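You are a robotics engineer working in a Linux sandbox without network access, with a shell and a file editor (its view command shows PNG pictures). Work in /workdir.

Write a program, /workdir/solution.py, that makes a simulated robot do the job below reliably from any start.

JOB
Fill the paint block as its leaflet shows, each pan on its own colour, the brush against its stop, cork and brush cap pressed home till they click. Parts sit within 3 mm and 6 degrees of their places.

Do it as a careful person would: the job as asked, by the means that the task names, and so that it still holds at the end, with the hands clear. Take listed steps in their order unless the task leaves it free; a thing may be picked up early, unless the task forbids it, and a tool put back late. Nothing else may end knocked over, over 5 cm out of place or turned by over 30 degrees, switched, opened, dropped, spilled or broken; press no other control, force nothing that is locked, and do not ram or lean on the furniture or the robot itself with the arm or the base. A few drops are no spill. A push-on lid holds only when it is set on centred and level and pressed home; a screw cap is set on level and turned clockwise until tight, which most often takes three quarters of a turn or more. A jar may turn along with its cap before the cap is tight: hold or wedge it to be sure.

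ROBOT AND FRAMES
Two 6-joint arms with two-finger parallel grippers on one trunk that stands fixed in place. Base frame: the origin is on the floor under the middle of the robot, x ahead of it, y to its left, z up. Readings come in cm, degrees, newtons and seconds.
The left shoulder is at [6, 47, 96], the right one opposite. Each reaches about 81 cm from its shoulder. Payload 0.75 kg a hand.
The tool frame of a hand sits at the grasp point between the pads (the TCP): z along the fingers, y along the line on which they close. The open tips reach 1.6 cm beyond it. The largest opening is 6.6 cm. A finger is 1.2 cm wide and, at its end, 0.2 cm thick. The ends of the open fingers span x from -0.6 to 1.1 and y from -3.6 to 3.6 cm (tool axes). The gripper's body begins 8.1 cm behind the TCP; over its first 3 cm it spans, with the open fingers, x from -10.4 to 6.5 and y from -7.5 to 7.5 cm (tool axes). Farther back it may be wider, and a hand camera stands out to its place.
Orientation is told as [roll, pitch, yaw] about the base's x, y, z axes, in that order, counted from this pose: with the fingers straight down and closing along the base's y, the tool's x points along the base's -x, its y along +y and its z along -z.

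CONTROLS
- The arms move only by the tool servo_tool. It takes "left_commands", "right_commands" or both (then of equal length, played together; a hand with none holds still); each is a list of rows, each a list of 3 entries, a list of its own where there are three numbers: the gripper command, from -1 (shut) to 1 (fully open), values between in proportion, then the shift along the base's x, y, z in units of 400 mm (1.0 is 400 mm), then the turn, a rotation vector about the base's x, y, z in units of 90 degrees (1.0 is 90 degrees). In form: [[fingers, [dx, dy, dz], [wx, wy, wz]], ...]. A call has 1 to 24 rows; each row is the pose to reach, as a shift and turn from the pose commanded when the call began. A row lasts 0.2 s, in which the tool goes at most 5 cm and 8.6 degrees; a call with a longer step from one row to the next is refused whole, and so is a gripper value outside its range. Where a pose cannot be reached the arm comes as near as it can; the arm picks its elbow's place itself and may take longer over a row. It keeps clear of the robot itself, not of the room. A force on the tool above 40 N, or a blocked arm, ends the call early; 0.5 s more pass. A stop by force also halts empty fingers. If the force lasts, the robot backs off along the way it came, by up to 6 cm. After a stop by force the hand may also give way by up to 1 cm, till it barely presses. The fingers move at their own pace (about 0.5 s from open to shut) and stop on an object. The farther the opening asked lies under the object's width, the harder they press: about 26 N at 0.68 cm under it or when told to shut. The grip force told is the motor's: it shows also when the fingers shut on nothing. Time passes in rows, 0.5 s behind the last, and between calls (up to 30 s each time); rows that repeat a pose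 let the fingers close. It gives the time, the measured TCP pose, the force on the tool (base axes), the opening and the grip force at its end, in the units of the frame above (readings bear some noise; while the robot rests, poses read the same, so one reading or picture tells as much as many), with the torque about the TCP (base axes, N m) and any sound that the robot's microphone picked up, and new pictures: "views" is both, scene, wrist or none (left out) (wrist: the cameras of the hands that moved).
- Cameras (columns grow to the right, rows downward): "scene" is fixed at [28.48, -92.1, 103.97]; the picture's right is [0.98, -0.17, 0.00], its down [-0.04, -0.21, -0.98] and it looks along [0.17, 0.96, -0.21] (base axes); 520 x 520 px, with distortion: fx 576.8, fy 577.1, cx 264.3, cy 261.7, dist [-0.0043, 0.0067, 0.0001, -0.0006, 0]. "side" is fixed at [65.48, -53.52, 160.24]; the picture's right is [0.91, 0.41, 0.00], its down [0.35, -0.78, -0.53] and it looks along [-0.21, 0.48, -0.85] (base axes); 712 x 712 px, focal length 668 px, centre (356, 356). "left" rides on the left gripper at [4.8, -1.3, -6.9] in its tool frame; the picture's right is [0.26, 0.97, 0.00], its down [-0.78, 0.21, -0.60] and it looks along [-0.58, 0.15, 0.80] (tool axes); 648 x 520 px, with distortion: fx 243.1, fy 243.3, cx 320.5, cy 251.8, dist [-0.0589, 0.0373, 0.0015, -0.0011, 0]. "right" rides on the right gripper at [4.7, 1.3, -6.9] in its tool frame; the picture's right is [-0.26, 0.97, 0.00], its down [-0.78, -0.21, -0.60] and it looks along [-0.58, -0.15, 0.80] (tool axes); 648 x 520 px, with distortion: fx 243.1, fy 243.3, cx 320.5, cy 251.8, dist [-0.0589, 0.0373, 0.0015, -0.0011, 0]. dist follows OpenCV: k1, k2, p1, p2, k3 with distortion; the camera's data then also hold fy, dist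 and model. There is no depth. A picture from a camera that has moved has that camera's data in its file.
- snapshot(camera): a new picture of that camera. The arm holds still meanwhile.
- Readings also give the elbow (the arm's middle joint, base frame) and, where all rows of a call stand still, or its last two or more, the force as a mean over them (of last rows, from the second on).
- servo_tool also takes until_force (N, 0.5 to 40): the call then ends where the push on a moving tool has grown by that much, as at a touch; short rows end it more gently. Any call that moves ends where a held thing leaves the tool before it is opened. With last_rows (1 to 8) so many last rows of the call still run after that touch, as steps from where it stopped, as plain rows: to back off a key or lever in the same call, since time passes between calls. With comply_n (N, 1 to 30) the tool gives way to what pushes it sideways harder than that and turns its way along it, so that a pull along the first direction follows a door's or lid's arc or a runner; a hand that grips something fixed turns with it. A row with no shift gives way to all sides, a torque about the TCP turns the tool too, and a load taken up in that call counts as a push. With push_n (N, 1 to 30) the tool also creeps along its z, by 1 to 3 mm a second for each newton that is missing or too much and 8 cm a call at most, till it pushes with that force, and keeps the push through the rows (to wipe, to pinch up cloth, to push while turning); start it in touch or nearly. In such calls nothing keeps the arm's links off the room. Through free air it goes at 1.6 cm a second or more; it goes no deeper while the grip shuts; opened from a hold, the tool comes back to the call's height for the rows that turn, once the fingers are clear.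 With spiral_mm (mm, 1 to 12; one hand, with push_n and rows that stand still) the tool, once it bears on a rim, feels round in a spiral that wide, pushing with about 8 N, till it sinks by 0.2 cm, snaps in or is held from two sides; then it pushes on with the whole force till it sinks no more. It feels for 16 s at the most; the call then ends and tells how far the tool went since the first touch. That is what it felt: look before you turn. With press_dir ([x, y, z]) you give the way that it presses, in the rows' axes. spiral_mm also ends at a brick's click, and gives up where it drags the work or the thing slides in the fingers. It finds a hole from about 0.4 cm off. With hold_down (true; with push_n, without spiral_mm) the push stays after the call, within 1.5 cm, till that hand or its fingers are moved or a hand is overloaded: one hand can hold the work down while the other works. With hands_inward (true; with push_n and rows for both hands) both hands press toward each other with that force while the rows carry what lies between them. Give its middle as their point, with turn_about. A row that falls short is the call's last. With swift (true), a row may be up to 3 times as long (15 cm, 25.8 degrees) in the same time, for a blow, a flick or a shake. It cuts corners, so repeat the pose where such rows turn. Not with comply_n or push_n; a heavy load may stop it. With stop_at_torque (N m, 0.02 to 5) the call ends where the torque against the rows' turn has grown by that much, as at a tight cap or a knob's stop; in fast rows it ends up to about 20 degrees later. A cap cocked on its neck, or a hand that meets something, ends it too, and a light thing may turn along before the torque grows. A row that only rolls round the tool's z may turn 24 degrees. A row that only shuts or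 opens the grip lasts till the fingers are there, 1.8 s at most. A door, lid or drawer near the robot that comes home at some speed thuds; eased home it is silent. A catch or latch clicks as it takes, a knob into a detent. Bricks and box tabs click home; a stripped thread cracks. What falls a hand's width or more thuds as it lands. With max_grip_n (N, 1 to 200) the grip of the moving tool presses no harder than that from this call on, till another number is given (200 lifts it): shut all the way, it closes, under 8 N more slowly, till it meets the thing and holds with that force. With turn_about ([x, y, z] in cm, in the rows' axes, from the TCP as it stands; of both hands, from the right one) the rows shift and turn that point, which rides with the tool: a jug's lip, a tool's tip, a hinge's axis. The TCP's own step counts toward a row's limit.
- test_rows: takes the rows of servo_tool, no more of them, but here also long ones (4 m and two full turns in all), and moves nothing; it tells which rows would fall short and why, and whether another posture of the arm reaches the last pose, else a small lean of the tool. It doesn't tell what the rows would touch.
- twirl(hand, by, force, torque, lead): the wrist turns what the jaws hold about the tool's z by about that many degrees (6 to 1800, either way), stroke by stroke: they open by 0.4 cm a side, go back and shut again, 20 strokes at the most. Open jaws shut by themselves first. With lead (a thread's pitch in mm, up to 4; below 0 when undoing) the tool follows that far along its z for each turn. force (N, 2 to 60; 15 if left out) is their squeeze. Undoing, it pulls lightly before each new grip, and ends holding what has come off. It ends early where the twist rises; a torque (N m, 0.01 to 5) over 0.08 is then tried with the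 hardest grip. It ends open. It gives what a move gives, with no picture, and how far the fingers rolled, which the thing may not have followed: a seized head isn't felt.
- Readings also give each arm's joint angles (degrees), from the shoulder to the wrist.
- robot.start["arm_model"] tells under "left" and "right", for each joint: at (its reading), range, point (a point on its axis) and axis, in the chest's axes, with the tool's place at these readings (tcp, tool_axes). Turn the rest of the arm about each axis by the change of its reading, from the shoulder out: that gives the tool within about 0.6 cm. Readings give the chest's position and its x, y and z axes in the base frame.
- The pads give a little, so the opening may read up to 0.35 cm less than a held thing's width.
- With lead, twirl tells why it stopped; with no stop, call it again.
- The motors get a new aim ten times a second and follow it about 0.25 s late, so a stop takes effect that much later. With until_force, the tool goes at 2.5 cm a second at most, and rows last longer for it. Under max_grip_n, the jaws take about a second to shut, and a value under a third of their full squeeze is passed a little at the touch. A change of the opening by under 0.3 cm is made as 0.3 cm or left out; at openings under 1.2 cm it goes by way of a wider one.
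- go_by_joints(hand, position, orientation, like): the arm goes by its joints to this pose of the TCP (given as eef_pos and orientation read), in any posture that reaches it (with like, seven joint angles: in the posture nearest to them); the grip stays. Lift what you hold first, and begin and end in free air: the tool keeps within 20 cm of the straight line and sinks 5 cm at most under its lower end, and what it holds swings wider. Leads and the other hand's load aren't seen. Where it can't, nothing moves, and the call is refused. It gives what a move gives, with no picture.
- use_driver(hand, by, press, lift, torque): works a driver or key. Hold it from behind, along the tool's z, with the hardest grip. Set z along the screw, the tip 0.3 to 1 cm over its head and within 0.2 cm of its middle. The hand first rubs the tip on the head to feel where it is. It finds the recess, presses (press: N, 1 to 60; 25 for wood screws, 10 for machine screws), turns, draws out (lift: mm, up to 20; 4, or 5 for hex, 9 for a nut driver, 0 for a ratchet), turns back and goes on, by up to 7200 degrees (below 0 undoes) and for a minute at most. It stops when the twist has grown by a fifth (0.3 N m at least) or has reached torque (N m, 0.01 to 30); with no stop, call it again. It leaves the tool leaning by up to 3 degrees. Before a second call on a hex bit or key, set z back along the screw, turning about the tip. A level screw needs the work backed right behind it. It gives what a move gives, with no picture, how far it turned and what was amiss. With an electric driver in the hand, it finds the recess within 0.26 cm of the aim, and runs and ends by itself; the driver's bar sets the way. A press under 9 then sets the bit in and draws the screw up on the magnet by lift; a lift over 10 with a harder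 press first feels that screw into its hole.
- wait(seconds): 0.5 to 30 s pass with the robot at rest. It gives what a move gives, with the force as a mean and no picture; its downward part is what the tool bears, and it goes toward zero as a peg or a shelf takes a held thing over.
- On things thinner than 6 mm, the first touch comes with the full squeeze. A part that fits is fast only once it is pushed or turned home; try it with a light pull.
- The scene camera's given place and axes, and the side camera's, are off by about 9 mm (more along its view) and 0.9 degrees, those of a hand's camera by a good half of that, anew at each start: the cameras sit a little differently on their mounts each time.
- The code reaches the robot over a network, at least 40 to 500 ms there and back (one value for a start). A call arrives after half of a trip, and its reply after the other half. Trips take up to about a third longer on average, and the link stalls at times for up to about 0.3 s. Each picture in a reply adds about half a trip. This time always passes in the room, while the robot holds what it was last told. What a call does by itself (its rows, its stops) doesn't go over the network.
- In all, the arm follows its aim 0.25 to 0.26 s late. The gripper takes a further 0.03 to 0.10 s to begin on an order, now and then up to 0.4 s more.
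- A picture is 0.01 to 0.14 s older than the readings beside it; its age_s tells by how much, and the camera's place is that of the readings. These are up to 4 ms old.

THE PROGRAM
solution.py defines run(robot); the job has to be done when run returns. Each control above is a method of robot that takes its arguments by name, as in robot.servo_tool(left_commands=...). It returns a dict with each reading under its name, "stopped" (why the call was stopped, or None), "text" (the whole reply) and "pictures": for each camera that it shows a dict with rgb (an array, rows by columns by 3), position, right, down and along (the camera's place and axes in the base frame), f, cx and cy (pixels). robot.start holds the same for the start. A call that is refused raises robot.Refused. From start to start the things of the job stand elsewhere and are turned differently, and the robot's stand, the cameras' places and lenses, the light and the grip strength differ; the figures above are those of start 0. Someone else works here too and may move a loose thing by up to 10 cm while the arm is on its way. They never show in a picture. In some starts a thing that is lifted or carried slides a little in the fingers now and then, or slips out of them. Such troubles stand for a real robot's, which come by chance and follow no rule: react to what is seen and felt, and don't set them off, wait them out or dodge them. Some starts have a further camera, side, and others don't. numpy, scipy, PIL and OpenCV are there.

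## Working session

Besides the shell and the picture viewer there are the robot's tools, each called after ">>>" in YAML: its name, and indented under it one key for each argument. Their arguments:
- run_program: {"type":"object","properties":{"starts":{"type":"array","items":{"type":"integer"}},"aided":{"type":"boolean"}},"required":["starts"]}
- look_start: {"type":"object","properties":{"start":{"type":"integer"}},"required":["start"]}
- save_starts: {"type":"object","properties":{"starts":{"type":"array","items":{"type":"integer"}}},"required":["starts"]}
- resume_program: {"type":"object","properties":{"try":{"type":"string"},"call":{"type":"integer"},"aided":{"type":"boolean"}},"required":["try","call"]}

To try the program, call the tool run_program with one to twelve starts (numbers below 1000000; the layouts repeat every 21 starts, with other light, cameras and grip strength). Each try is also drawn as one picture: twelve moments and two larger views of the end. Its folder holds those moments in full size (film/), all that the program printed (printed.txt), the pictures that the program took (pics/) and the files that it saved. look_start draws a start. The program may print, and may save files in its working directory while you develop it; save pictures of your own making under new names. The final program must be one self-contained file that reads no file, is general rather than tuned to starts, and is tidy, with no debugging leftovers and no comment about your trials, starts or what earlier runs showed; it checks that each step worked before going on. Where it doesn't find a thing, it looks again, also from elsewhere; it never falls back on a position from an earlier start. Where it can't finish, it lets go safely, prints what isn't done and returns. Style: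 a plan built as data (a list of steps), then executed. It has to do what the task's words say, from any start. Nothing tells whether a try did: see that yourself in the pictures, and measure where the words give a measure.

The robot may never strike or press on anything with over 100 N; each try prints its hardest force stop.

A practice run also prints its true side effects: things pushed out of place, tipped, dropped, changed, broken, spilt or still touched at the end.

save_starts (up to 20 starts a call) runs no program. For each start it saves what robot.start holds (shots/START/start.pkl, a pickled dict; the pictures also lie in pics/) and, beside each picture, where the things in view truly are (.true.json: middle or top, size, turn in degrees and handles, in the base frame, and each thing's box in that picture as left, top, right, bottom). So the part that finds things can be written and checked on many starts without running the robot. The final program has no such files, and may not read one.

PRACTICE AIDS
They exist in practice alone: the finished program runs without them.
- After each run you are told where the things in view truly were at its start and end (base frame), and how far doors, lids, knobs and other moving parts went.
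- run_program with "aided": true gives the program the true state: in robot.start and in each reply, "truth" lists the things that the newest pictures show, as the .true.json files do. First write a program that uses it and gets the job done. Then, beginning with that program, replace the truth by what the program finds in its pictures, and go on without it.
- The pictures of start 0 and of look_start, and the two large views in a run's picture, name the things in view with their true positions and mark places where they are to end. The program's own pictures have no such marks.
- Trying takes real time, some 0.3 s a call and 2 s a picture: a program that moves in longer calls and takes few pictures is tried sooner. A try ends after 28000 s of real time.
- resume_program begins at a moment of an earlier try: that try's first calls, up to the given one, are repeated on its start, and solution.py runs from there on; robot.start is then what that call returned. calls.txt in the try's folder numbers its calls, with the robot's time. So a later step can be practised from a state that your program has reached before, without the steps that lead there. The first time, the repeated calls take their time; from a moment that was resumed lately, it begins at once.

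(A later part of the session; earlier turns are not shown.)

```bash
cd /workdir && cat src/f_finding.py src/g_bench.py
```

```text
# ---------------------------------------------------------------- finding things on the table

BENCH_LOW, BENCH_HIGH = np.array([34.0, -62.0]), np.array([84.0, 48.0])


def hue(colours):
    return np.log((colours[..., :2] + 1) / (colours[..., 2:] + 1))


def spot_block(view):
    """The middle and the yaw (to a half turn) of the best block-sized patch of bare wood in a picture."""
    step = 0.5
    picture, seen = view.from_above(BENCH_LOW, BENCH_HIGH, TABLE + BLOCK_HEIGHT, step)
    warmth = (hue(picture) - hue(view.arm.cloth))[..., 0]
    wooden = (np.clip((warmth - 0.44) / 0.12, -1, 1) * seen).astype(np.float32)
    cells = np.stack(np.meshgrid(*[np.arange(-32, 33) * step] * 2, indexing="ij"), -1)
    best = []
    for yaw in np.radians(np.arange(0, 180, 6)):
        beyond = (abs(cells @ turn(UP * yaw)[:2, :2]) - BLOCK_HALF).max(-1)
        merit = cv2.filter2D(wooden, -1, 1.0 * (beyond < 0) - 0.7 * ((beyond > 0) & (beyond < 2.5)),
                             borderType=cv2.BORDER_CONSTANT)
        cell = np.unravel_index(merit.argmax(), merit.shape)
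        best.append((merit[cell], *(BENCH_LOW + step * np.array(cell)), yaw))
    return np.array(max(best)[1:])


def fit_block(view, block, filled=(), mask=None, slack=1.0):
    """The block's outline fitted to a picture, looked for within `slack` cm of where it is thought to be."""
    def outline(eye):
        return block_outline(eye, filled)

    expected = inv(view.pose) @ block
    table, rough = outline(inv(expected)[:3, 3]), slack > 1.5
    poses = np.vstack([swept(expected @ flat(0, 0, 0, yaw), expected[:3, :2], [slack] * 2, [slack / 7] * 2)
                       for yaw in np.radians([-8, -4, 0, 4, 8] if rough else [0])])
    start = best_of(view, poses, table, mask, 2.5 if rough else 1.5)
    return Fit(view, outline, start, spread_of(np.eye(3), [2] * 3, [5] * 3),
               [12, 10, 8, 6, 4, 3, 2, 2] if rough else [5, 4, 3, 2, 2], mask=mask)


def search_block(views, filled=()):
    """The picture and the fit that show the block best, or None."""
    found = []
    for view in views:
        place = spot_block(view)
        for quarter in range(4):
            fit = fit_block(view, block_at(place + (0, 0, quarter * np.pi / 2)), filled, slack=2.0)
            if fit.loose_share > 0.85 and fit.sought > 180 and tilt(view.pose @ fit.pose) < 0.25:
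                found.append((fit.sought * fit.share ** 4, view, fit))
    return max(found, key=lambda entry: entry[0])[1:] if found else None


def place_of(pose):
    return np.array([pose[0, 3], pose[1, 3], heading(pose[:3, 0])])


def table_colours(view):
    picture, seen = view.from_above(BENCH_LOW, BENCH_HIGH - (20, 0), TABLE, 0.5)
    return picture[seen & (picture[..., 2] > 70)]


def commonest_colour(views):
    """The cloth's colour in one camera's pictures of the table, which tells that camera's cast."""
    colours = np.vstack([table_colours(view) for view in views])[::20]
    return colours[(norm(hue(colours)[:, None] - hue(colours), axis=-1) < 0.04).sum(1).argmax()]


def cloth_colour(view, usual):
    """The cloth's colour in a picture, which tells its exposure; `usual` if too little of it shows."""
    colours = table_colours(view)
    like = norm(hue(colours) - hue(usual), axis=1) < 0.06
    return np.median(colours[like], axis=0) if like.sum() > 100 else usual


def colour_gap(seen, name, cloth):
    """How far colours lie from one of the kit's, in usual amounts, allowing for light and shade."""
    shades = np.geomspace(DARKEST.get(name, 0.8), BRIGHTEST.get(name, 1.15), 10)[:, None]
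    expected = np.log(np.minimum(shades * COLOURS[name] * cloth / CLOTH, 255) + 20).astype(np.float32)
    seen = np.log(np.asarray(seen, np.float32) + 20)
    squares = (seen ** 2).sum(-1)[..., None] - 2 * seen @ expected.T + (expected ** 2).sum(1)
    return np.sqrt(np.maximum(squares.min(-1), 0)) / 0.12


def read_colours(view):
    """Gives a picture its cloth's colour and a mask of the bare cloth."""
    view.cloth = view.arm.cloth = cloth_colour(view, view.arm.cloth)
    view.bare = (colour_gap(view.smooth, "cloth", view.cloth) < 0.75).astype(np.uint8)


def spot_part(view, name, height, count=3):
    """Poses on the table at which a patch has the part's colour and shape, the best first."""
    step, (radius, length) = 0.25, SIZES[name]
    low = np.maximum(BENCH_LOW, view.pose[:2, 3] - 30)
    high = np.minimum(BENCH_HIGH, view.pose[:2, 3] + 34)
    picture, seen = view.from_above(low, high, height + (0 if name in RODS else length), step)
    like = (np.exp(-colour_gap(picture, next(iter(patches(name))), view.cloth) ** 2 / 2) * seen).astype(np.float32)
    cells = np.stack(np.meshgrid(*[np.arange(-26, 27) * step] * 2, indexing="ij"), -1)
    yaws = np.radians(np.arange(0, 180, 10)) if name in RODS else [0.0]
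    merits = []
    for yaw in yaws:
        if name in RODS:
            beyond = (abs(cells @ turn(UP * yaw)[:2, :2]) - (min(length / 2, 4.5), radius)).max(-1)
        else:
            beyond = norm(cells, axis=-1) - radius + 0.15
        inside, around = beyond < 0, (beyond > 0.5) & (beyond < 1.3)
        merits.append(cv2.filter2D(like, -1, inside / inside.sum() - around / around.sum(),
                                   borderType=cv2.BORDER_CONSTANT))
    merits, poses = np.array(merits), []
    for _ in range(count):
        k, i, j = np.unravel_index(merits.argmax(), merits.shape)
        if merits[k, i, j] > 0.15:
            pose = flat(low[0] + step * i, low[1] + step * j, height, yaws[k])
            poses += [pose @ flat(0, 0, 0, end) @ flat(1.8, 0, 0) for end in (0, np.pi)] if name in BRUSHES else [pose]
        merits[:, max(i - 12, 0):i + 13, max(j - 12, 0):j + 13] = 0
    return poses


def fit_part(view, name, pose, shifts, turns, sweep, axes=None, outline=None):
    """A part fitted near `pose`. It may shift and turn along and about `axes` (its own if left out)."""
    outline = outline or (lambda eye: part_outline(name, eye))
    view = view.tints() if name in RODS else view
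    expected = inv(view.pose) @ pose
    axes = expected[:3, :3] if axes is None else view.pose[:3, :3].T @ axes
    yaws = np.radians([-6, -3, 0, 3, 6]) if name in RODS and turns[2] > 3 else [0]
    steps = np.maximum(np.array(sweep) / 9, 0.1)
    poses = np.vstack([swept(expected @ flat(0, 0, 0, yaw), axes, sweep, steps) for yaw in yaws])
    start = best_of(view, poses, outline(inv(expected)[:3, 3]))
    fit = Fit(view, outline, expected, spread_of(axes, shifts, turns), [4, 3, 2, 2], start)
    fit.world = view.pose @ fit.pose
    return fit


def strip(start, end):
    """Points along a rod."""
    return np.array([[x, y, 0] for x in np.linspace(start, end, 8) for y in (-0.15, 0, 0.15)])


def patches(name):
    """Points of a part that show one colour, by the colour's name."""
    radius, height = SIZES[name]
    if name == "brush":
        return {"brush": strip(-5.3, 2.3), "ferrule": strip(3.2, 3.8), "bristles": strip(4.6, 5.3)}
    if name == CAPPED:
        return {"brush": strip(-5.3, 2.3), "cap": strip(3.2, 6.4)}
    if name == "cap":
        return {"cap": strip(-1.5, 1.5)}
    radii = [radius - 0.15] * 2 if name == "dish" else [0.35 * radius, 0.65 * radius]
    return {name: np.vstack([ring(12) * r for r in radii]) + height * UP}


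def colour_at(view, points):
    pixels = view.pixels(points)
    shown = view.clear(pixels)
    return np.median(sample(view.rgb, pixels)[shown], axis=0) if shown.mean() > 0.3 else None


def colour_merit(view, name, pose):
    """How well the picture shows the part's colours at this pose, from 0 to 1."""
    gaps = []
    for patch, points in patches(name).items():
        colour = colour_at(view, carry(pose, points))
        gaps.append(2.0 if colour is None else colour_gap(colour, patch, view.cloth) * LENIENCE.get(patch, 1.0))
    return float(np.exp(-np.sum(np.square(gaps)) / 5))


def body_points(name, margin=0.0):
    """Points that span a part, in its own frame."""
    radius, length = SIZES[name]
    if name in RODS:
        hoop = (radius + margin) * ring(8)[:, [2, 0, 1]]
        return np.vstack([hoop + x * AHEAD for x in np.linspace(-length / 2 - margin, length / 2 + margin, int(length))])
    return np.vstack([(radius + margin) * ring(12) + z * UP for z in (0, length + margin)])


def bare_around(view, name, pose):
    """The share of bare cloth in a band round a part's image."""
    inner, outer = [view.cover([carry(inv(view.pose) @ pose, body_points(name, margin))], 0) for margin in (0.3, 0.9)]
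    band = (outer > inner) & (view.hidden == 0)
    return view.bare[band].mean() if band.any() else 0.0


def fit_lying(view, name, pose, sweep):
    """A part fitted as it stands or lies, with a merit from 0 to 1."""
    height, doubt = LYING.get(name, (0.0, 0.15))
    pose = flat(*pose[:2, 3], TABLE + height, heading(pose[:3, 0]))
    fit = fit_part(view, name, pose, [1, 1, doubt], [0.01, 1, 6] if name in RODS else [1, 1, 0.01], [sweep, sweep, 0])
    fit.merit = fit.share * min(1.0, fit.shown / 0.85) * colour_merit(view, name, fit.world)
    if fit.merit > 0.1:
        too_little, enough = {"brush": (-0.06, 0.24), "cap": (0.3, 0.9)}.get(name, (-0.17, 0.68))
        fit.merit *= np.interp(bare_around(view, name, fit.world), (too_little, enough), (0, 1))
    return fit


def fit_seated(view, name, pose):
    """A part fitted as it sits on the block, perhaps aslant, with a merit from 0 to 1."""
    if name in RODS:
        fits = [fit_part(view, name, pose, [0.6, 0.4, 0.3], [0.01, 3, 4], [1.2 * k, 0.8 * k, 0]) for k in (0.25, 1)]
    else:
        fits = [fit_part(view, name, pose, [0.3] * 3, [10, 10, 0.01], [0.8 * k] * 3,
                         outline=lambda eye: round_outline(name, eye, sunk=True)) for k in (0.25, 1)]
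    fit = max(fits, key=lambda fit: fit.share)
    fit.merit = fit.share * colour_merit(view, name, fit.world)
    return fit


def is_home(miss):
    return norm(miss[:2, 3]) < 0.3 and abs(miss[2, 3]) < 0.25 and tilt(miss) < np.radians(4)


def shows_mouth(view, pose):
    """Whether the end of the cap at its -x, which faces the camera, is dark inside."""
    face = colour_at(view, carry(pose, 0.25 * ring(8)[:, [2, 0, 1]] + CAP_MOUTH))
    side = colour_at(view, carry(pose, strip(-1.5, 1.5)))
    if face is None or side is None:
        raise Trouble("the cap's end is hidden")
    return face.sum() < 0.17 * side.sum()


def shows(view, name, pose):
    """Whether a picture should show a part at this pose, whole and near enough."""
    points = carry(pose, np.vstack(list(patches(name).values())))
    return view.clear(view.pixels(points)).all() and norm(pose[:3, 3] - view.pose[:3, 3]) < 40


def find_parts(views, names, vacant):
    """Poses of the named parts that these pictures show, at places which `vacant` allows."""
    sites, poses, merits = [], {}, {}
    for name in names:
        height, sweep = TABLE + LYING.get(name, [0.0])[0], {"pot": 2.0, "dish": 1.2, "brush": 1.2}.get(name, 0.7)
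        fits = [fit_lying(view, name, pose, sweep) for view in views
                for pose in spot_part(view, name, height) if vacant(name, pose[:3, 3])]
        for fit in sorted(fits, key=lambda fit: -fit.merit)[:10]:
            site = next((k for k, point in enumerate(sites) if norm(point - fit.world[:2, 3]) < 2), len(sites))
            if fit.merit < 0.25 or (name, site) in poses or not vacant(name, fit.world[:3, 3]):
                continue
            sites[site:site + 1] = [fit.world[:2, 3]]
            others = [fit_lying(view, name, fit.world, 1.0).merit for view in views if shows(view, name, fit.world)]
            best = sorted(others + [fit.merit], reverse=True)[:4]
            poses[name, site], merits[name, site] = fit.world, np.sum(best) / (len(best) + 0.5)
    table = np.array([[merits.get((name, site), 0.0) for site in range(len(sites) + 1)] for name in names])
    return {names[i]: poses[names[i], site] for i, site in zip(*linear_sum_assignment(-table)) if table[i, site] > 0.25}
# ---------------------------------------------------------------- a map of the table

CELL = 0.25
MAP_LOW, MAP_HIGH = np.array([20.0, -70.0]), np.array([92.0, 56.0])
MAP = np.stack(np.meshgrid(*map(np.arange, MAP_LOW, MAP_HIGH, [CELL] * 2), [TABLE], indexing="ij"), -1)[:, :, 0]
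CLUTTER = 2.5                                           # the height taken for whatever is not known
LEAFLET_SLOPE = 2.3


def cells(points):
    index = np.clip(np.rint((points[..., :2] - MAP_LOW) / CELL), 0, np.array(MAP.shape[:2]) - 1).astype(np.int32)
    return index[..., 0], index[..., 1]


def disc(radius):
    return cv2.getStructuringElement(cv2.MORPH_ELLIPSE, (2 * round(radius / CELL) + 1,) * 2)


def grown(layer, radius):
    return cv2.dilate(layer.astype(np.float32), disc(radius))


def room_in(free):
    """How far each cell is from the nearest one that is not free."""
    return cv2.distanceTransform(free.astype(np.uint8), cv2.DIST_L2, 5) * CELL


def relief_of(bodies):
    """The heights over the table of convex bodies, each given by points that span it."""
    heights = np.zeros(MAP.shape[:2], np.float32)
    for points in sorted(bodies, key=lambda points: points[:, 2].max()):
        outline = cv2.convexHull(np.stack(cells(points)[::-1], -1))
        cv2.fillConvexPoly(heights, outline, float(points[:, 2].max() - TABLE))
    return heights


def headroom(relief, tools, points):
    """How far the lowest of a hand's points stays above a relief, for each of the tool's poses."""
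    world = points @ np.swapaxes(tools[..., :3, :3], -1, -2) + tools[..., None, :3, 3]
    return (world[..., 2] - TABLE - relief[cells(world)]).min(-1)


def paper_white(colours, cloth):
    ratios = np.log((colours + 1) / np.minimum(COLOURS["dish"] * cloth / CLOTH, 255))
    return (np.ptp(ratios, axis=-1) < 0.12) & (ratios.mean(-1) > -0.45)


class Bench:
    """Where the table's cloth is free of everything but the kit, and how high the other things stand."""

    def __init__(self, views, kit):
        seen, bare, white = np.zeros((3,) + MAP.shape[:2])
        for view in views:
            pixels = view.pixels(MAP)
            shown = view.clear(pixels) & (norm(MAP - view.pose[:3, 3], axis=-1) < 48)
            seen += shown
            bare += shown * sample(view.bare.astype(np.float32), pixels)
            white += shown * paper_white(sample(view.smooth, pixels), view.cloth)
        kit = relief_of(kit)
        paper = (white > 0.4 * seen) & (grown(kit, 0.5) == 0)
        _, labels, stats, _ = cv2.connectedComponentsWithStats(
            cv2.morphologyEx(paper.astype(np.uint8), cv2.MORPH_OPEN, disc(0.5)))
        paper = (stats[:, cv2.CC_STAT_WIDTH] * CELL > 12)[labels] & (labels > 0) & (MAP[..., 0] > 50)
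        self.leaflet = np.maximum.accumulate(paper).cumsum(0).astype(np.float32) * CELL * LEAFLET_SLOPE
        cloth = (bare > 0.3 * seen) | (grown(kit, 1.5) > 0) | (grown(kit, 3.0) > CLUTTER)
        self.cloth = (cv2.morphologyEx(cloth.astype(np.uint8), cv2.MORPH_CLOSE, disc(0.75)) > 0) & (self.leaflet == 0)
        self.front = np.percentile(MAP[..., 0][bare > 0.5 * seen + 0.5], 1)
        self.cloth &= MAP[..., 0] > self.front
        self.clutter = ~self.cloth & (MAP[..., 0] > self.front + 1.5)


def hand_points(opening, margin=0.0):
    """Points on the fingers, the gripper's body and its cameras, in the tool's frame."""
    points = []
    for rise in (0, 0.4, 0.8, 1.3, 2, 3, 4.5, 6.5):
        xs = np.linspace(-0.24 - 0.35 * rise - margin, 0.76 + 0.2 * rise + margin, 4)
        ys = opening / 2 + np.array([0, 0.25 + 0.42 * rise + margin])
        points += [(x, side * y, TIP[2] - rise) for x in xs for y in ys for side in (-1, 1)]
    points += [(x, y, -7.8 + margin) for x in (-3.5, 0, 3.5) for y in np.linspace(-7.5, 7.5, 7)]
    points += [(x, y, z + margin) for y in (-2.5, 0, 2.5)
               for x, z in ((-10.7 - margin, -11), (-10.7 - margin, -7.8), (-7, -7.8), (5.3, -6.2), (6.5, -7.8))]
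    return np.array(points)


def crowding(tools, relief, opening):
    """A cost for each of the tool's poses that grows as the hand comes near other things; endless if they touch."""
    return sum(np.where(headroom(relief, tools, hand_points(opening, margin)) < -0.3, cost, 0.0)
               for margin, cost in ((0.2, np.inf), (0.55, 12.0), (1.0, 4.0)))


def cheapest(arm, tools, costs, relief, opening, reserve=0.0):
    """Of these poses of the tool, the cheapest that the arm reaches with its hand clear: its cost and index."""
    costs = np.where(arm.spare(tools) > reserve, costs + crowding(tools, relief, opening), np.inf)
    reached = (k for k in np.argsort(costs) if costs[k] < np.inf and arm.joints_for(tools[k]) is not None)
    best = next(reached, None)
    return (np.inf, None) if best is None else (costs[best], best)
```

```bash
cd /workdir && cat src/h_scene.py src/i_hands.py
```

```text
# ---------------------------------------------------------------- keeping track of the table

BLOCK_BODY = box_corners((*-BLOCK_HALF, -BLOCK_HEIGHT), (*BLOCK_HALF, 0))

# Where each hand looks over the table from (x, y, lean in degrees), and where it waits.
LOOKOUTS = {"left": [(39, 28, 10), (50, 28, 30), (49, 6, 30), (39, 6, 10)],
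            "right": [(39, -36, 10), (50, -36, 30), (49, -10, 30), (39, -10, 10)]}
PARKING = {"left": (30, 36, 92), "right": (30, -36, 92)}


class Scene:
    """What is known of the table, and the arms' ways of looking at it and moving over it."""

    def __init__(self, robot):
        self.arms = self.left, self.right = [Arm(robot, side) for side in LOOKOUTS]
        self.survey = self.bench = None
        self.station = None                             # the place that the block has been drawn to
        self.mouth_known = False                        # whether the cap's pose has its ends the right way round
        self.loose = {}                                 # poses of the parts that lie about
        self.lost = {}                                  # last poses of the parts that are not where they were
        self.seated = set()                             # names of the parts that are home

    @property
    def block(self):
        return self.survey.block

    def home(self, name):
        return self.block @ HOMES[name]

    def bodies(self, names=SIZES):
        poses = dict({name: self.home(name) for name in self.seated}, **self.loose)
        return [carry(pose, body_points(name)) for name, pose in poses.items() if name in names]

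    def relief(self, *without):
        """The heights of all things over the table, leaving out the named ones."""
        if self.bench is None:
            return np.full(MAP.shape[:2], 2 * CLUTTER, np.float32)
        bodies, clutter = self.bodies(set(SIZES) - set(without)), self.bench.clutter
        if "block" not in without:
            bodies += [carry(self.block, body) for body in [BLOCK_BODY] + FITTINGS]
        if "brush" in without and "brush" in self.loose:
            clutter = clutter & (grown(relief_of(self.bodies(["brush"])), 4.0) == 0)
        return np.maximum(np.maximum(self.bench.leaflet, clutter * np.float32(CLUTTER)), relief_of(bodies))

    def on_block(self, point, margin=0.0):
        return (abs(carry(inv(self.block), point)[:2]) < BLOCK_HALF + margin).all()

    # ------------------------------------------------------------ moving

    def park(self, arm):
        if not arm.parked:
            point = np.array(PARKING[arm.side], float)
            self.travel(arm, tool_at(point, arm.bearing(point), 0.15), alone=False)
            arm.parked = True

    def travel(self, arm, goal, alone=True, look=False):
        """Up, across and down to a pose, as low as the things on the way allow. The other arm leaves first."""
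        if alone:
            self.park(self.right if arm is self.left else self.left)
        relief, start = grown(self.relief(), 0.8), arm.pose
        if norm(gap(start, goal)[:2]) > 5:
            relief = np.maximum(relief, CLUTTER)
        points = hand_points(arm.reading("grip_width") if arm.part else max(arm.width, arm.reading("grip_width")))
        if arm.part:
            points = np.vstack([points, carry(arm.held, body_points(arm.part))])
        for level in np.arange(min(start[2, 3], goal[2, 3]), TABLE + 26, 0.75):
            ends = [arm.within_reach(shifted(pose, UP * (level - pose[2, 3]))) if level > pose[2, 3] else pose
                    for pose in (start, goal)]
            first, last = arm.joints_for(ends[0], arm.joints), arm.joints_for(ends[1])
            first = arm.joints if ends[0] is start else first
            if first is None or last is None:
                continue
            across = np.linspace(first, last, 2 + int(abs(last - first).max() / np.radians(1.2)))
            if headroom(relief, np.array([arm.pose_at(joints) for joints in across]), points).min() > 0.7:
                up = [] if ends[0] is start else arm.line(ends[0], 1.2) + [first]
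                down = [] if ends[1] is goal else [last] + arm.line(goal, 1.2, last)
                steps = np.ceil((abs(last - first) / np.radians([3.5, 4, 6, 7, 7, 7])).max())
                ease = np.linspace(0, 1, int(steps) + 3)[1:, None]
                across = list(first + (last - first) * (ease + 3 * ease ** 2 - 2 * ease ** 3) / 2)
                return arm.follow(up + across + down, rest=2 if look else 1, look=look)
        raise Trouble(f"the {arm.side} arm has no free way there")

    def view_from(self, arm, point, distance, lean=15, swerve=0):
        """Goes to where the hand's camera sees a point from about this far and this side, and takes a picture."""
        ways = [(pitch, side) for pitch in range(0, 55, 5) for side in range(-45, 46, 15)]
        tools = np.array([tool_at(point, arm.bearing(point) + np.radians(side), np.radians(pitch))
                          @ frame(origin=(-1, 0, -distance)) for pitch, side in ways])
        costs = abs(np.array(ways) - (lean, swerve)) @ (1, 0.5)
        best = cheapest(arm, tools, costs, grown(self.relief(), 1.0) + 1, OPEN)[1]
        if best is None:
            raise Trouble(f"the {arm.side} hand can't get a look there")
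        self.travel(arm, tools[best], look=True)
        return hand_view(arm)

    def nearest_arm(self, point):
        return min(self.arms, key=lambda arm: norm(point - arm.chain.shoulder))

    # ------------------------------------------------------------ looking

    def overview(self, arm, shift=(0, 0, 0)):
        """Pictures of the arm's half of the table."""
        views = []
        arm.width = arm.width if arm.part else OPEN
        for x, y, lean in LOOKOUTS[arm.side]:
            tools = (tool_at(np.add((x, y, TABLE + 14.5), shift), 0, pitch) for pitch in np.radians(range(lean, 60, 2)))
            self.travel(arm, next(tool for tool in tools if arm.spare(tool) > 0), look=True)
            if arm.mount is arm.drawn_mount:
                mount, share = find_mount(arm, View(arm.reply["pictures"][arm.side]))
                arm.mount = mount if share > 0.7 else arm.mount
            views.append(hand_view(arm))
        arm.cloth = commonest_colour(views)
        return views

    def look_over(self):
        """Finds the block, learns the arms' errors from it, finds the parts and maps the table."""
        if self.loose or self.lost or self.seated:
            return
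        for arm in self.arms:
            arm.errors = np.zeros_like(arm.errors)
        views = self.overview(self.left) + self.overview(self.right)
        found = search_block(views)
        if found is None:
            views += self.overview(self.right, (-4, 8, 2)) + self.overview(self.left, (-4, -8, 2))
            found = search_block(views)
        if found is None:
            raise Trouble("the block is not in sight")
        self.survey = Survey(self.arms, place_of(found[0].pose @ found[1].pose))
        self.survey.update(*found)
        for view in views:
            if view is not found[0]:
                self.learn_from(view)
        self.map_table(views)
        for arm in (self.right, self.left):
            for distance, lean, swerve in ((15, 10, 0), (11, 30, 30), (10, 10, -30), (12, 30, -15)):
                views.append(self.view_from(arm, self.block[:3, 3], distance, lean, swerve))
                self.learn_from(views[-1])
        self.map_table(views)
        self.loose = find_parts(views, PARTS, lambda name, point: not self.on_block(point))
        self.lost = {name: None for name in PARTS if name not in self.loose}
        self.map_table(views)

    def learn_from(self, view):
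        settle(view)
        fit = fit_block(view, self.block, slack=2.0)
        if fit.share < 0.85:
            place = np.r_[spot_block(view)[:2], self.survey.place[2]]
            if norm(place - self.survey.place) < 8:
                fit = fit_block(view, block_at(place), slack=2.0)
        if fit.share > 0.85 and fit.sought > 160 and not self.survey.update(view, fit):
            raise Trouble("the block has moved")

    def map_table(self, views):
        for view in views:
            settle(view)
            read_colours(view)
        self.bench = Bench(views, [carry(self.block, BLOCK_BODY)] + self.bodies(set(PARTS) - {"brush"}))

    def hiding(self, view):
        """A mask of the parts that may hide some of the block."""
        arm, bodies = view.arm, self.bodies({"pot", "cork", *RODS} & self.seated)
        bodies += [carry(pose, body_points(name, 0.4)) for name, pose in self.loose.items() if self.on_block(pose[:3, 3])]
        if arm.part:
            bodies.append(carry(view.tool @ arm.held, body_points(arm.part, 0.3)))
        return view.cover([carry(inv(view.pose), body) for body in bodies])

    def track_block(self, view, slack=1.0):
        """Follows the block in a picture. Gives its pose as seen from there, or None if it doesn't show."""
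        fit = fit_block(view, self.block, self.seated, self.hiding(view), slack)
        if fit.sought < 45 * slack ** 2 or fit.loose_share < 0.7 or tilt(view.pose @ fit.pose) > 0.12:
            return None
        if not (self.survey.update(view, fit, 0.3 * slack ** 2) or self.survey.update(view, fit, 3.0)):
            return None
        expected, spread = inv(view.pose) @ self.block, np.diag([0.25] * 3 + [0.012] * 3) ** 2
        return view.pose @ nudged(expected, spread @ inv(spread + 4 * fit.covariance) @ gap(expected, fit.pose))

    def find_block(self, arm):
        """Looks for the block around where it was, then all over the table."""
        def pictures():
            for distance, swerve in ((15, 0), (19, 30), (19, -30)):
                yield [self.view_from(arm, self.block[:3, 3], distance, 20, swerve)]
            for each in self.arms:
                yield self.overview(each)

        for views in pictures():
            if self.track_block(views[0], slack=2.0) is not None:
                return
            found = search_block(views, self.seated)
            if found:
                self.survey.place = place_of(found[0].pose @ found[1].pose)
                self.survey.loosen(3.0)
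                if self.survey.update(*found):
                    return
        raise Trouble("the block is not in sight")

    def look(self, arm):
        """Takes in the picture of the arm's last reply: where the block is, and whether any part has gone."""
        view = hand_view(arm)
        view.block = self.track_block(view)
        read_colours(view)
        for name, pose in list(self.loose.items()):
            if shows(view, name, pose) and not self.on_block(pose[:3, 3], 3.0):
                image = view.cover([carry(inv(view.pose) @ pose, body_points(name, 0.3))], 0) > view.hidden
                if view.bare[image].mean() > 0.9:
                    self.lose(name)
        return view

    def lose(self, name):
        self.lost[name] = self.loose.pop(name)

    def unseat(self, name):
        self.seated.remove(name)
        self.loose[name] = self.home(name)

    def vacant(self, name, point):
        """Whether a lost part may lie on the table at this point, where nothing else is known to be."""
        last, others = self.lost[name], [pose[:2, 3] for pose in self.loose.values()]
        foreign = last is not None and norm(point[:2] - last[:2, 3]) > 13 and self.bench.clutter[cells(point)]
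        return not (foreign or self.on_block(point) or any(norm(point[:2] - other) < 2 for other in others))

    def find_on_block(self, views, name):
        """The pose of a lost part that has come to lie on the block, or None."""
        def free(pose):
            return self.on_block(pose[:3, 3], 1.0) and all(norm(gap(pose, self.home(other))[:3]) > 1.2 for other in self.seated)

        last = [] if self.lost[name] is None else [self.lost[name]]
        heights = TABLE + np.array([2.25] if name in RODS else [1.1, 2.2])
        fits = [fit_seated(view, name, pose) for view in views
                for pose in last + [pose for height in heights for pose in spot_part(view, name, height)] if free(pose)]
        best = max((fit for fit in fits if free(fit.world) and fit.shown > 0.8), key=lambda fit: fit.merit, default=None)
        return best.world if best and best.merit > 0.45 and best.share > 0.7 else None

    def recognise(self, views):
        """Looks for the lost parts in these pictures."""
        for view in views:
            read_colours(view)
        found = find_parts(views, list(self.lost), self.vacant)
        for name in list(self.lost):
            pose = found[name] if name in found else self.find_on_block(views, name)
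            if pose is not None:
                self.loose[name] = pose
                self.mouth_known &= name != "cap"
                del self.lost[name]

    def find_lost(self):
        """Looks for lost parts around where they were, then all over the table."""
        def pictures():
            for pose in [pose for pose in self.lost.values() if pose is not None]:
                arm = self.nearest_arm(pose[:3, 3])
                arm.width = OPEN
                yield [self.view_from(arm, pose[:3, 3] + along(arm.bearing(pose[:3, 3])) * ahead, 15, lean)
                       for ahead, lean in ((2, 25), (-4, 5))]
            for shift in ((0, 0, 0), (-5, 7, -3)):
                for arm in sorted(self.arms, key=lambda arm: arm.parked):
                    yield self.overview(arm, shift)

        for views in pictures() if self.lost else ():
            self.recognise(views)
            if not self.lost:
                return
        if self.lost:
            raise Trouble(f"not in sight: {', '.join(self.lost)}")
# ---------------------------------------------------------------- picking up and putting down

GRIP_HEIGHTS = dict({name: 0.95 for name in PAINT}, dish=1.0, pot=1.1, cork=1.35)   # of the tips over a part's foot
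# Where along a rod it is held, the hand's bearing, and its best lean in degrees.
ROD_GRIPS = {"brush": (-0.6, np.pi, 15), CAPPED: (-0.6, np.pi, 15), "cap": (1.45, 0.0, 0)}
STEEPEST = 33                                           # the tool's greatest lean at a well, degrees
TIPPING_ROOM = 2.3                                      # the reach that it takes to tip a part into its well


def diameter(name):
    return 2 * SIZES[name][0]


def spans(arm, name):
    """Whether the shut fingers stand as far apart as they do on this part."""
    return abs(arm.reading("grip_width") + 0.13 - diameter(name)) < 0.35


def open_for(name):
    return min(diameter(name) + 1.6, OPEN)


def holds_for(name, steepest):
    """Ways to hold a part, the best first: a cost and the tool's pose in the part's frame."""
    if name in RODS:
        x, bearing, best = ROD_GRIPS[name]
        return [(abs(lean - best), tool_at((x, 0, -0.38), bearing, np.radians(lean)))
                for lean in sorted(range(-15, steepest, 5), key=lambda lean: abs(lean - best))]
    return [(lean, tool_at(GRIP_HEIGHTS[name] * UP, 0, np.radians(lean))) for lean in range(9, steepest + 1, 3)]


def middle(name, pose):
    return carry(pose, UP * (0 if name in RODS else SIZES[name][1] / 2))


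def squared(name, pose, yaw):
    """The level pose with this yaw and the same middle."""
    return flat(*(middle(name, pose) - middle(name, np.eye(4))), yaw)


def way_to(arm, name, pose, hold, relief, reserve=0.0):
    """Of the poses that come to the same for a part, the one that suits the arm best with this hold, and its cost."""
    if name in RODS:
        angles = np.arange(-15, 16, 5)
        poses = [squared(name, pose, heading(pose[:3, 0])) @ frame(turn(AHEAD * a)) for a in np.radians(angles)]
    else:
        angles = np.arange(-90, 91, 10)
        poses = [squared(name, pose, arm.bearing(pose[:3, 3]) + a) for a in np.radians(angles)]
    costs = abs(angles) * (2.0 if name in RODS else 0.15)
    cost, best = cheapest(arm, np.array(poses) @ hold, costs, relief, open_for(name), reserve)
    return cost, None if best is None else poses[best]


class Hands(Scene):
    """Takes parts up, carries them and sets them down."""

    def takers(self, name):
        return [self.right] if name in RODS else self.arms

    def berth(self, name):
        """A part's home, the relief that the hand has to clear there, and the reach that it needs to spare."""
        if name in RODS:
            return self.home(name), self.relief("block", *RODS), 0.0
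        return self.home(name), self.relief(name, *["pot"] * (name == "cork")), TIPPING_ROOM

    def grasps(self, arm, name, berth, steepest):
        """The best grasp that also serves at the berth: cost, arm, the part's pose and the hold on it."""
        relief, best = self.relief(name), (np.inf, arm, None, None)
        for cost, hold in holds_for(name, steepest):
            if cost < best[0]:
                there = way_to(arm, name, berth[0], hold, *berth[1:])[0]
                here, pose = way_to(arm, name, self.loose[name], hold, relief, 0.2) if there < np.inf else (there, None)
                best = min(best, (cost + there + here, arm, pose, hold), key=lambda grasp: grasp[0])
        return best

    def fetch(self, name):
        """Takes a part in a hold that can also put it home; one that lies badly for that is first set aside."""
        if any(arm.part for arm in self.arms):
            raise Trouble("a hand is not free")
        for _ in range(10):
            self.find_lost()
            if name == "cap" and not self.mouth_known:
                self.find_mouth()
                continue
            berth = self.berth(name)
            cost, arm, pose, hold = min((self.grasps(arm, name, berth, STEEPEST) for arm in self.takers(name)),
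                                        key=lambda grasp: grasp[0] + 3 * grasp[1].parked)
            if cost == np.inf:
                self.set_aside(name, self.block)
            elif self.pick(arm, name, pose, hold):
                return arm
        raise Trouble(f"the {name} can't be taken in a way that serves")

    def find_mouth(self):
        """Looks at an end of the cap from the front; the mouth is the dark one."""
        arm, pose = self.right, self.loose["cap"]
        ways = [(end, side, lean) for end in (0, 180) for side in (-30, -15, 0, 15, 30) for lean in (25, 35)]
        tools = np.array([tool_at(pose[:3, 3], heading(pose[:3, 0]) + np.radians(end + side), np.radians(lean))
                          @ frame(origin=(1.0, 0, -4.5)) for end, side, lean in ways])
        best = cheapest(arm, tools, abs(np.array(ways) - (0, 0, 35)) @ (0, 1, 1), self.relief() + 1, OPEN)[1]
        if best is None:
            return self.set_aside("cap", self.block)
        arm.width = OPEN
        self.travel(arm, tools[best], look=True)
        view = self.look(arm)
        self.sight(view, "cap")
        now = self.loose.get("cap")
        if now is not None and norm(gap(pose, now)[:3]) < 1.5 and abs(now[:3, 0] @ pose[:3, 0]) > 0.95:
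            if (view.pose[:3, 3] - now[:3, 3]) @ now[:3, 0] > 0:
                now = now @ flat(0, 0, 0, np.pi)
            self.loose["cap"] = now if shows_mouth(view, now) else now @ flat(0, 0, 0, np.pi)
            self.mouth_known = True

    def free_spots(self, arm, name, near, block, keep_out=np.False_):
        """Poses on the cloth, with costs, for a part on its way to a block that will stand at `block`."""
        radius = SIZES[name][1] / 2 + 0.3 if name in RODS else SIZES[name][0]
        room = room_in(self.bench.cloth & (self.relief(name) == 0) & ~keep_out) - radius
        home = (block @ HOMES[name])[:3, 3]
        onward = np.min([np.maximum(each.lean_for(MAP) - 12, 0) + 3 * max(each.lean_for(home) - 18, 0)
                         for each in self.takers(name)], axis=0)
        costs = (onward + 0.5 * arm.lean_for(MAP) + 12 * np.maximum(2.6 - room, 0)
                 + 0.3 * norm(MAP - near, axis=-1) + np.where(room < 1.3, np.inf, 0))
        for _ in range(6):
            if costs.min() < np.inf:
                point = MAP[np.unravel_index(costs.argmin(), costs.shape)] + UP * (0.65 if name in RODS else 0)
                yield costs.min(), flat(*point, arm.bearing(point) + (np.pi if name in BRUSHES else 0))
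                costs[norm(MAP - point, axis=-1) < 4] = np.inf

    def set_aside(self, name, block, keep_out=np.False_):
        """Moves a part to a free spot that is easy to reach."""
        options, point = [], self.loose[name][:3, 3]
        for arm in self.arms:
            for cost, spot in self.free_spots(arm, name, point, block, keep_out) if arm.lean_for(point) < 58 else ():
                grasp = self.grasps(arm, name, (spot, self.relief(name), 0.5), 54)
                if grasp[0] < np.inf:
                    options.append((cost + grasp[0], *grasp[1:], spot))
                    break
        if not options:
            raise Trouble(f"the {name} is out of reach")
        _, arm, pose, hold, spot = min(options, key=lambda option: option[0])
        if self.pick(arm, name, pose, hold):
            self.put_down(arm, [spot])

    def sight(self, view, name):
        """Fits a loose part anew in a close picture; one that is not there counts as lost."""
        if name in self.loose:
            pose = self.loose[name]
            fit = fit_seated(view, name, pose) if self.on_block(pose[:3, 3]) else fit_lying(view, name, pose, 1.2)
            self.loose[name] = fit.world
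            if fit.merit < 0.3:
                self.loose[name] = pose
                self.lose(name)
        if self.lost:
            self.recognise([view])

    def pick(self, arm, name, pose, hold):
        """Takes a part that lies at about this pose. Tells False if a last look shows that it lies elsewhere."""
        height = 1.8 if name in RODS else SIZES[name][1]
        arm.width = open_for(name)
        self.travel(arm, shifted(pose @ hold, UP * (height + 1.5)), look=True)
        before = self.loose[name]
        self.sight(self.look(arm), name)
        if self.lost:
            return False
        now = self.loose[name]
        shift = middle(name, now) - middle(name, before)
        yaw = wrap(heading(now[:3, 0]) - heading(before[:3, 0])) if name in RODS else 0.0
        if norm(shift) > 1.2 or abs(yaw) > 0.2:
            return False
        pose = nudged(pose, np.r_[shift, 0, 0, yaw])
        arm.descend(pose @ hold, height - 0.6)
        self.clasp(arm, name, pose)
        return True

    def clasp(self, arm, name, pose):
        """Shuts the fingers on a part that lies between them."""
        arm.grip(0)
        if not spans(arm, name):
            raise Trouble(f"the {name} is not between the fingers")
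        arm.part, arm.held = name, inv(arm.pose) @ pose
        arm.held[1, 3] = 0
        del self.loose[name]

    def release(self, arm, play):
        """Opens the fingers by so much."""
        name, arm.part = arm.part, None
        self.loose[name] = arm.pose @ arm.held
        arm.grip(diameter(name) + play)

    def feel(self, view):
        """Fits the held part anew, since it may have slid in the fingers, and tells whether that worked."""
        arm = view.arm
        if not spans(arm, arm.part):
            raise Trouble(f"the {arm.part} has slipped")
        turns, axes, least = [1.5, 8, 1.5], view.tool[:3, :3], 0.6
        if arm.part in RODS:
            turns, axes, least = [0.01, 0.7 if arm.part == "cap" else 2, 1.5], None, 0.5
        for sweep in (0.4, 1.0):
            fit = fit_part(view, arm.part, view.tool @ arm.held, [sweep, 0.06, sweep / 2.5], turns, [sweep, 0, sweep], axes)
            if fit.share > least:
                arm.held = inv(view.tool) @ fit.world
                return True
        return False

    def let_go(self, arm):
        """Opens the fingers, lifts them and takes a picture of the part."""
        name = arm.part
        if name in RODS:
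            press({arm: np.zeros(3)})
        self.release(arm, 0.9 if name in BRUSHES else 1.3)
        arm.lift(3.5 if name in RODS else SIZES[name][1] + 1, look=True)

    def put_down(self, arm, spots):
        """Sets the held part down on the first of these spots that the hand can get to."""
        name, relief = arm.part, self.relief()
        poses = (way_to(arm, name, spot, inv(arm.held), relief, -0.4)[1] for spot in spots)
        pose = next((pose for pose in poses if pose is not None), None)
        if pose is None:
            raise Trouble(f"there is no room to put the {name} down")
        self.travel(arm, shifted(pose, UP * 1.2) @ inv(arm.held), look=True)
        self.feel(self.look(arm))
        arm.move(arm.within_reach(shifted(pose, -UP * 0.1) @ inv(arm.held)), 0.3, free=False)
        self.let_go(arm)
        self.sight(self.look(arm), name)

    def recover(self):
        """After a trouble: frees and lifts the hands, and sets down what one of them still holds."""
        for arm in sorted(self.arms, key=lambda arm: arm.part is not None):
            if arm.parked:
                continue
            if arm.part and not spans(arm, arm.part):
                self.lost[arm.part], arm.part = arm.pose @ arm.held, None
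            if not arm.part and arm.width == 0 and arm.reading("grip_width") > 0.5:
                arm.grip(arm.reading("grip_width") + 1.3)
            arm.lift(2.5)
            if arm.part:
                self.put_down(arm, (spot for _, spot in self.free_spots(arm, arm.part, arm.pose[:3, 3], self.block)))
```

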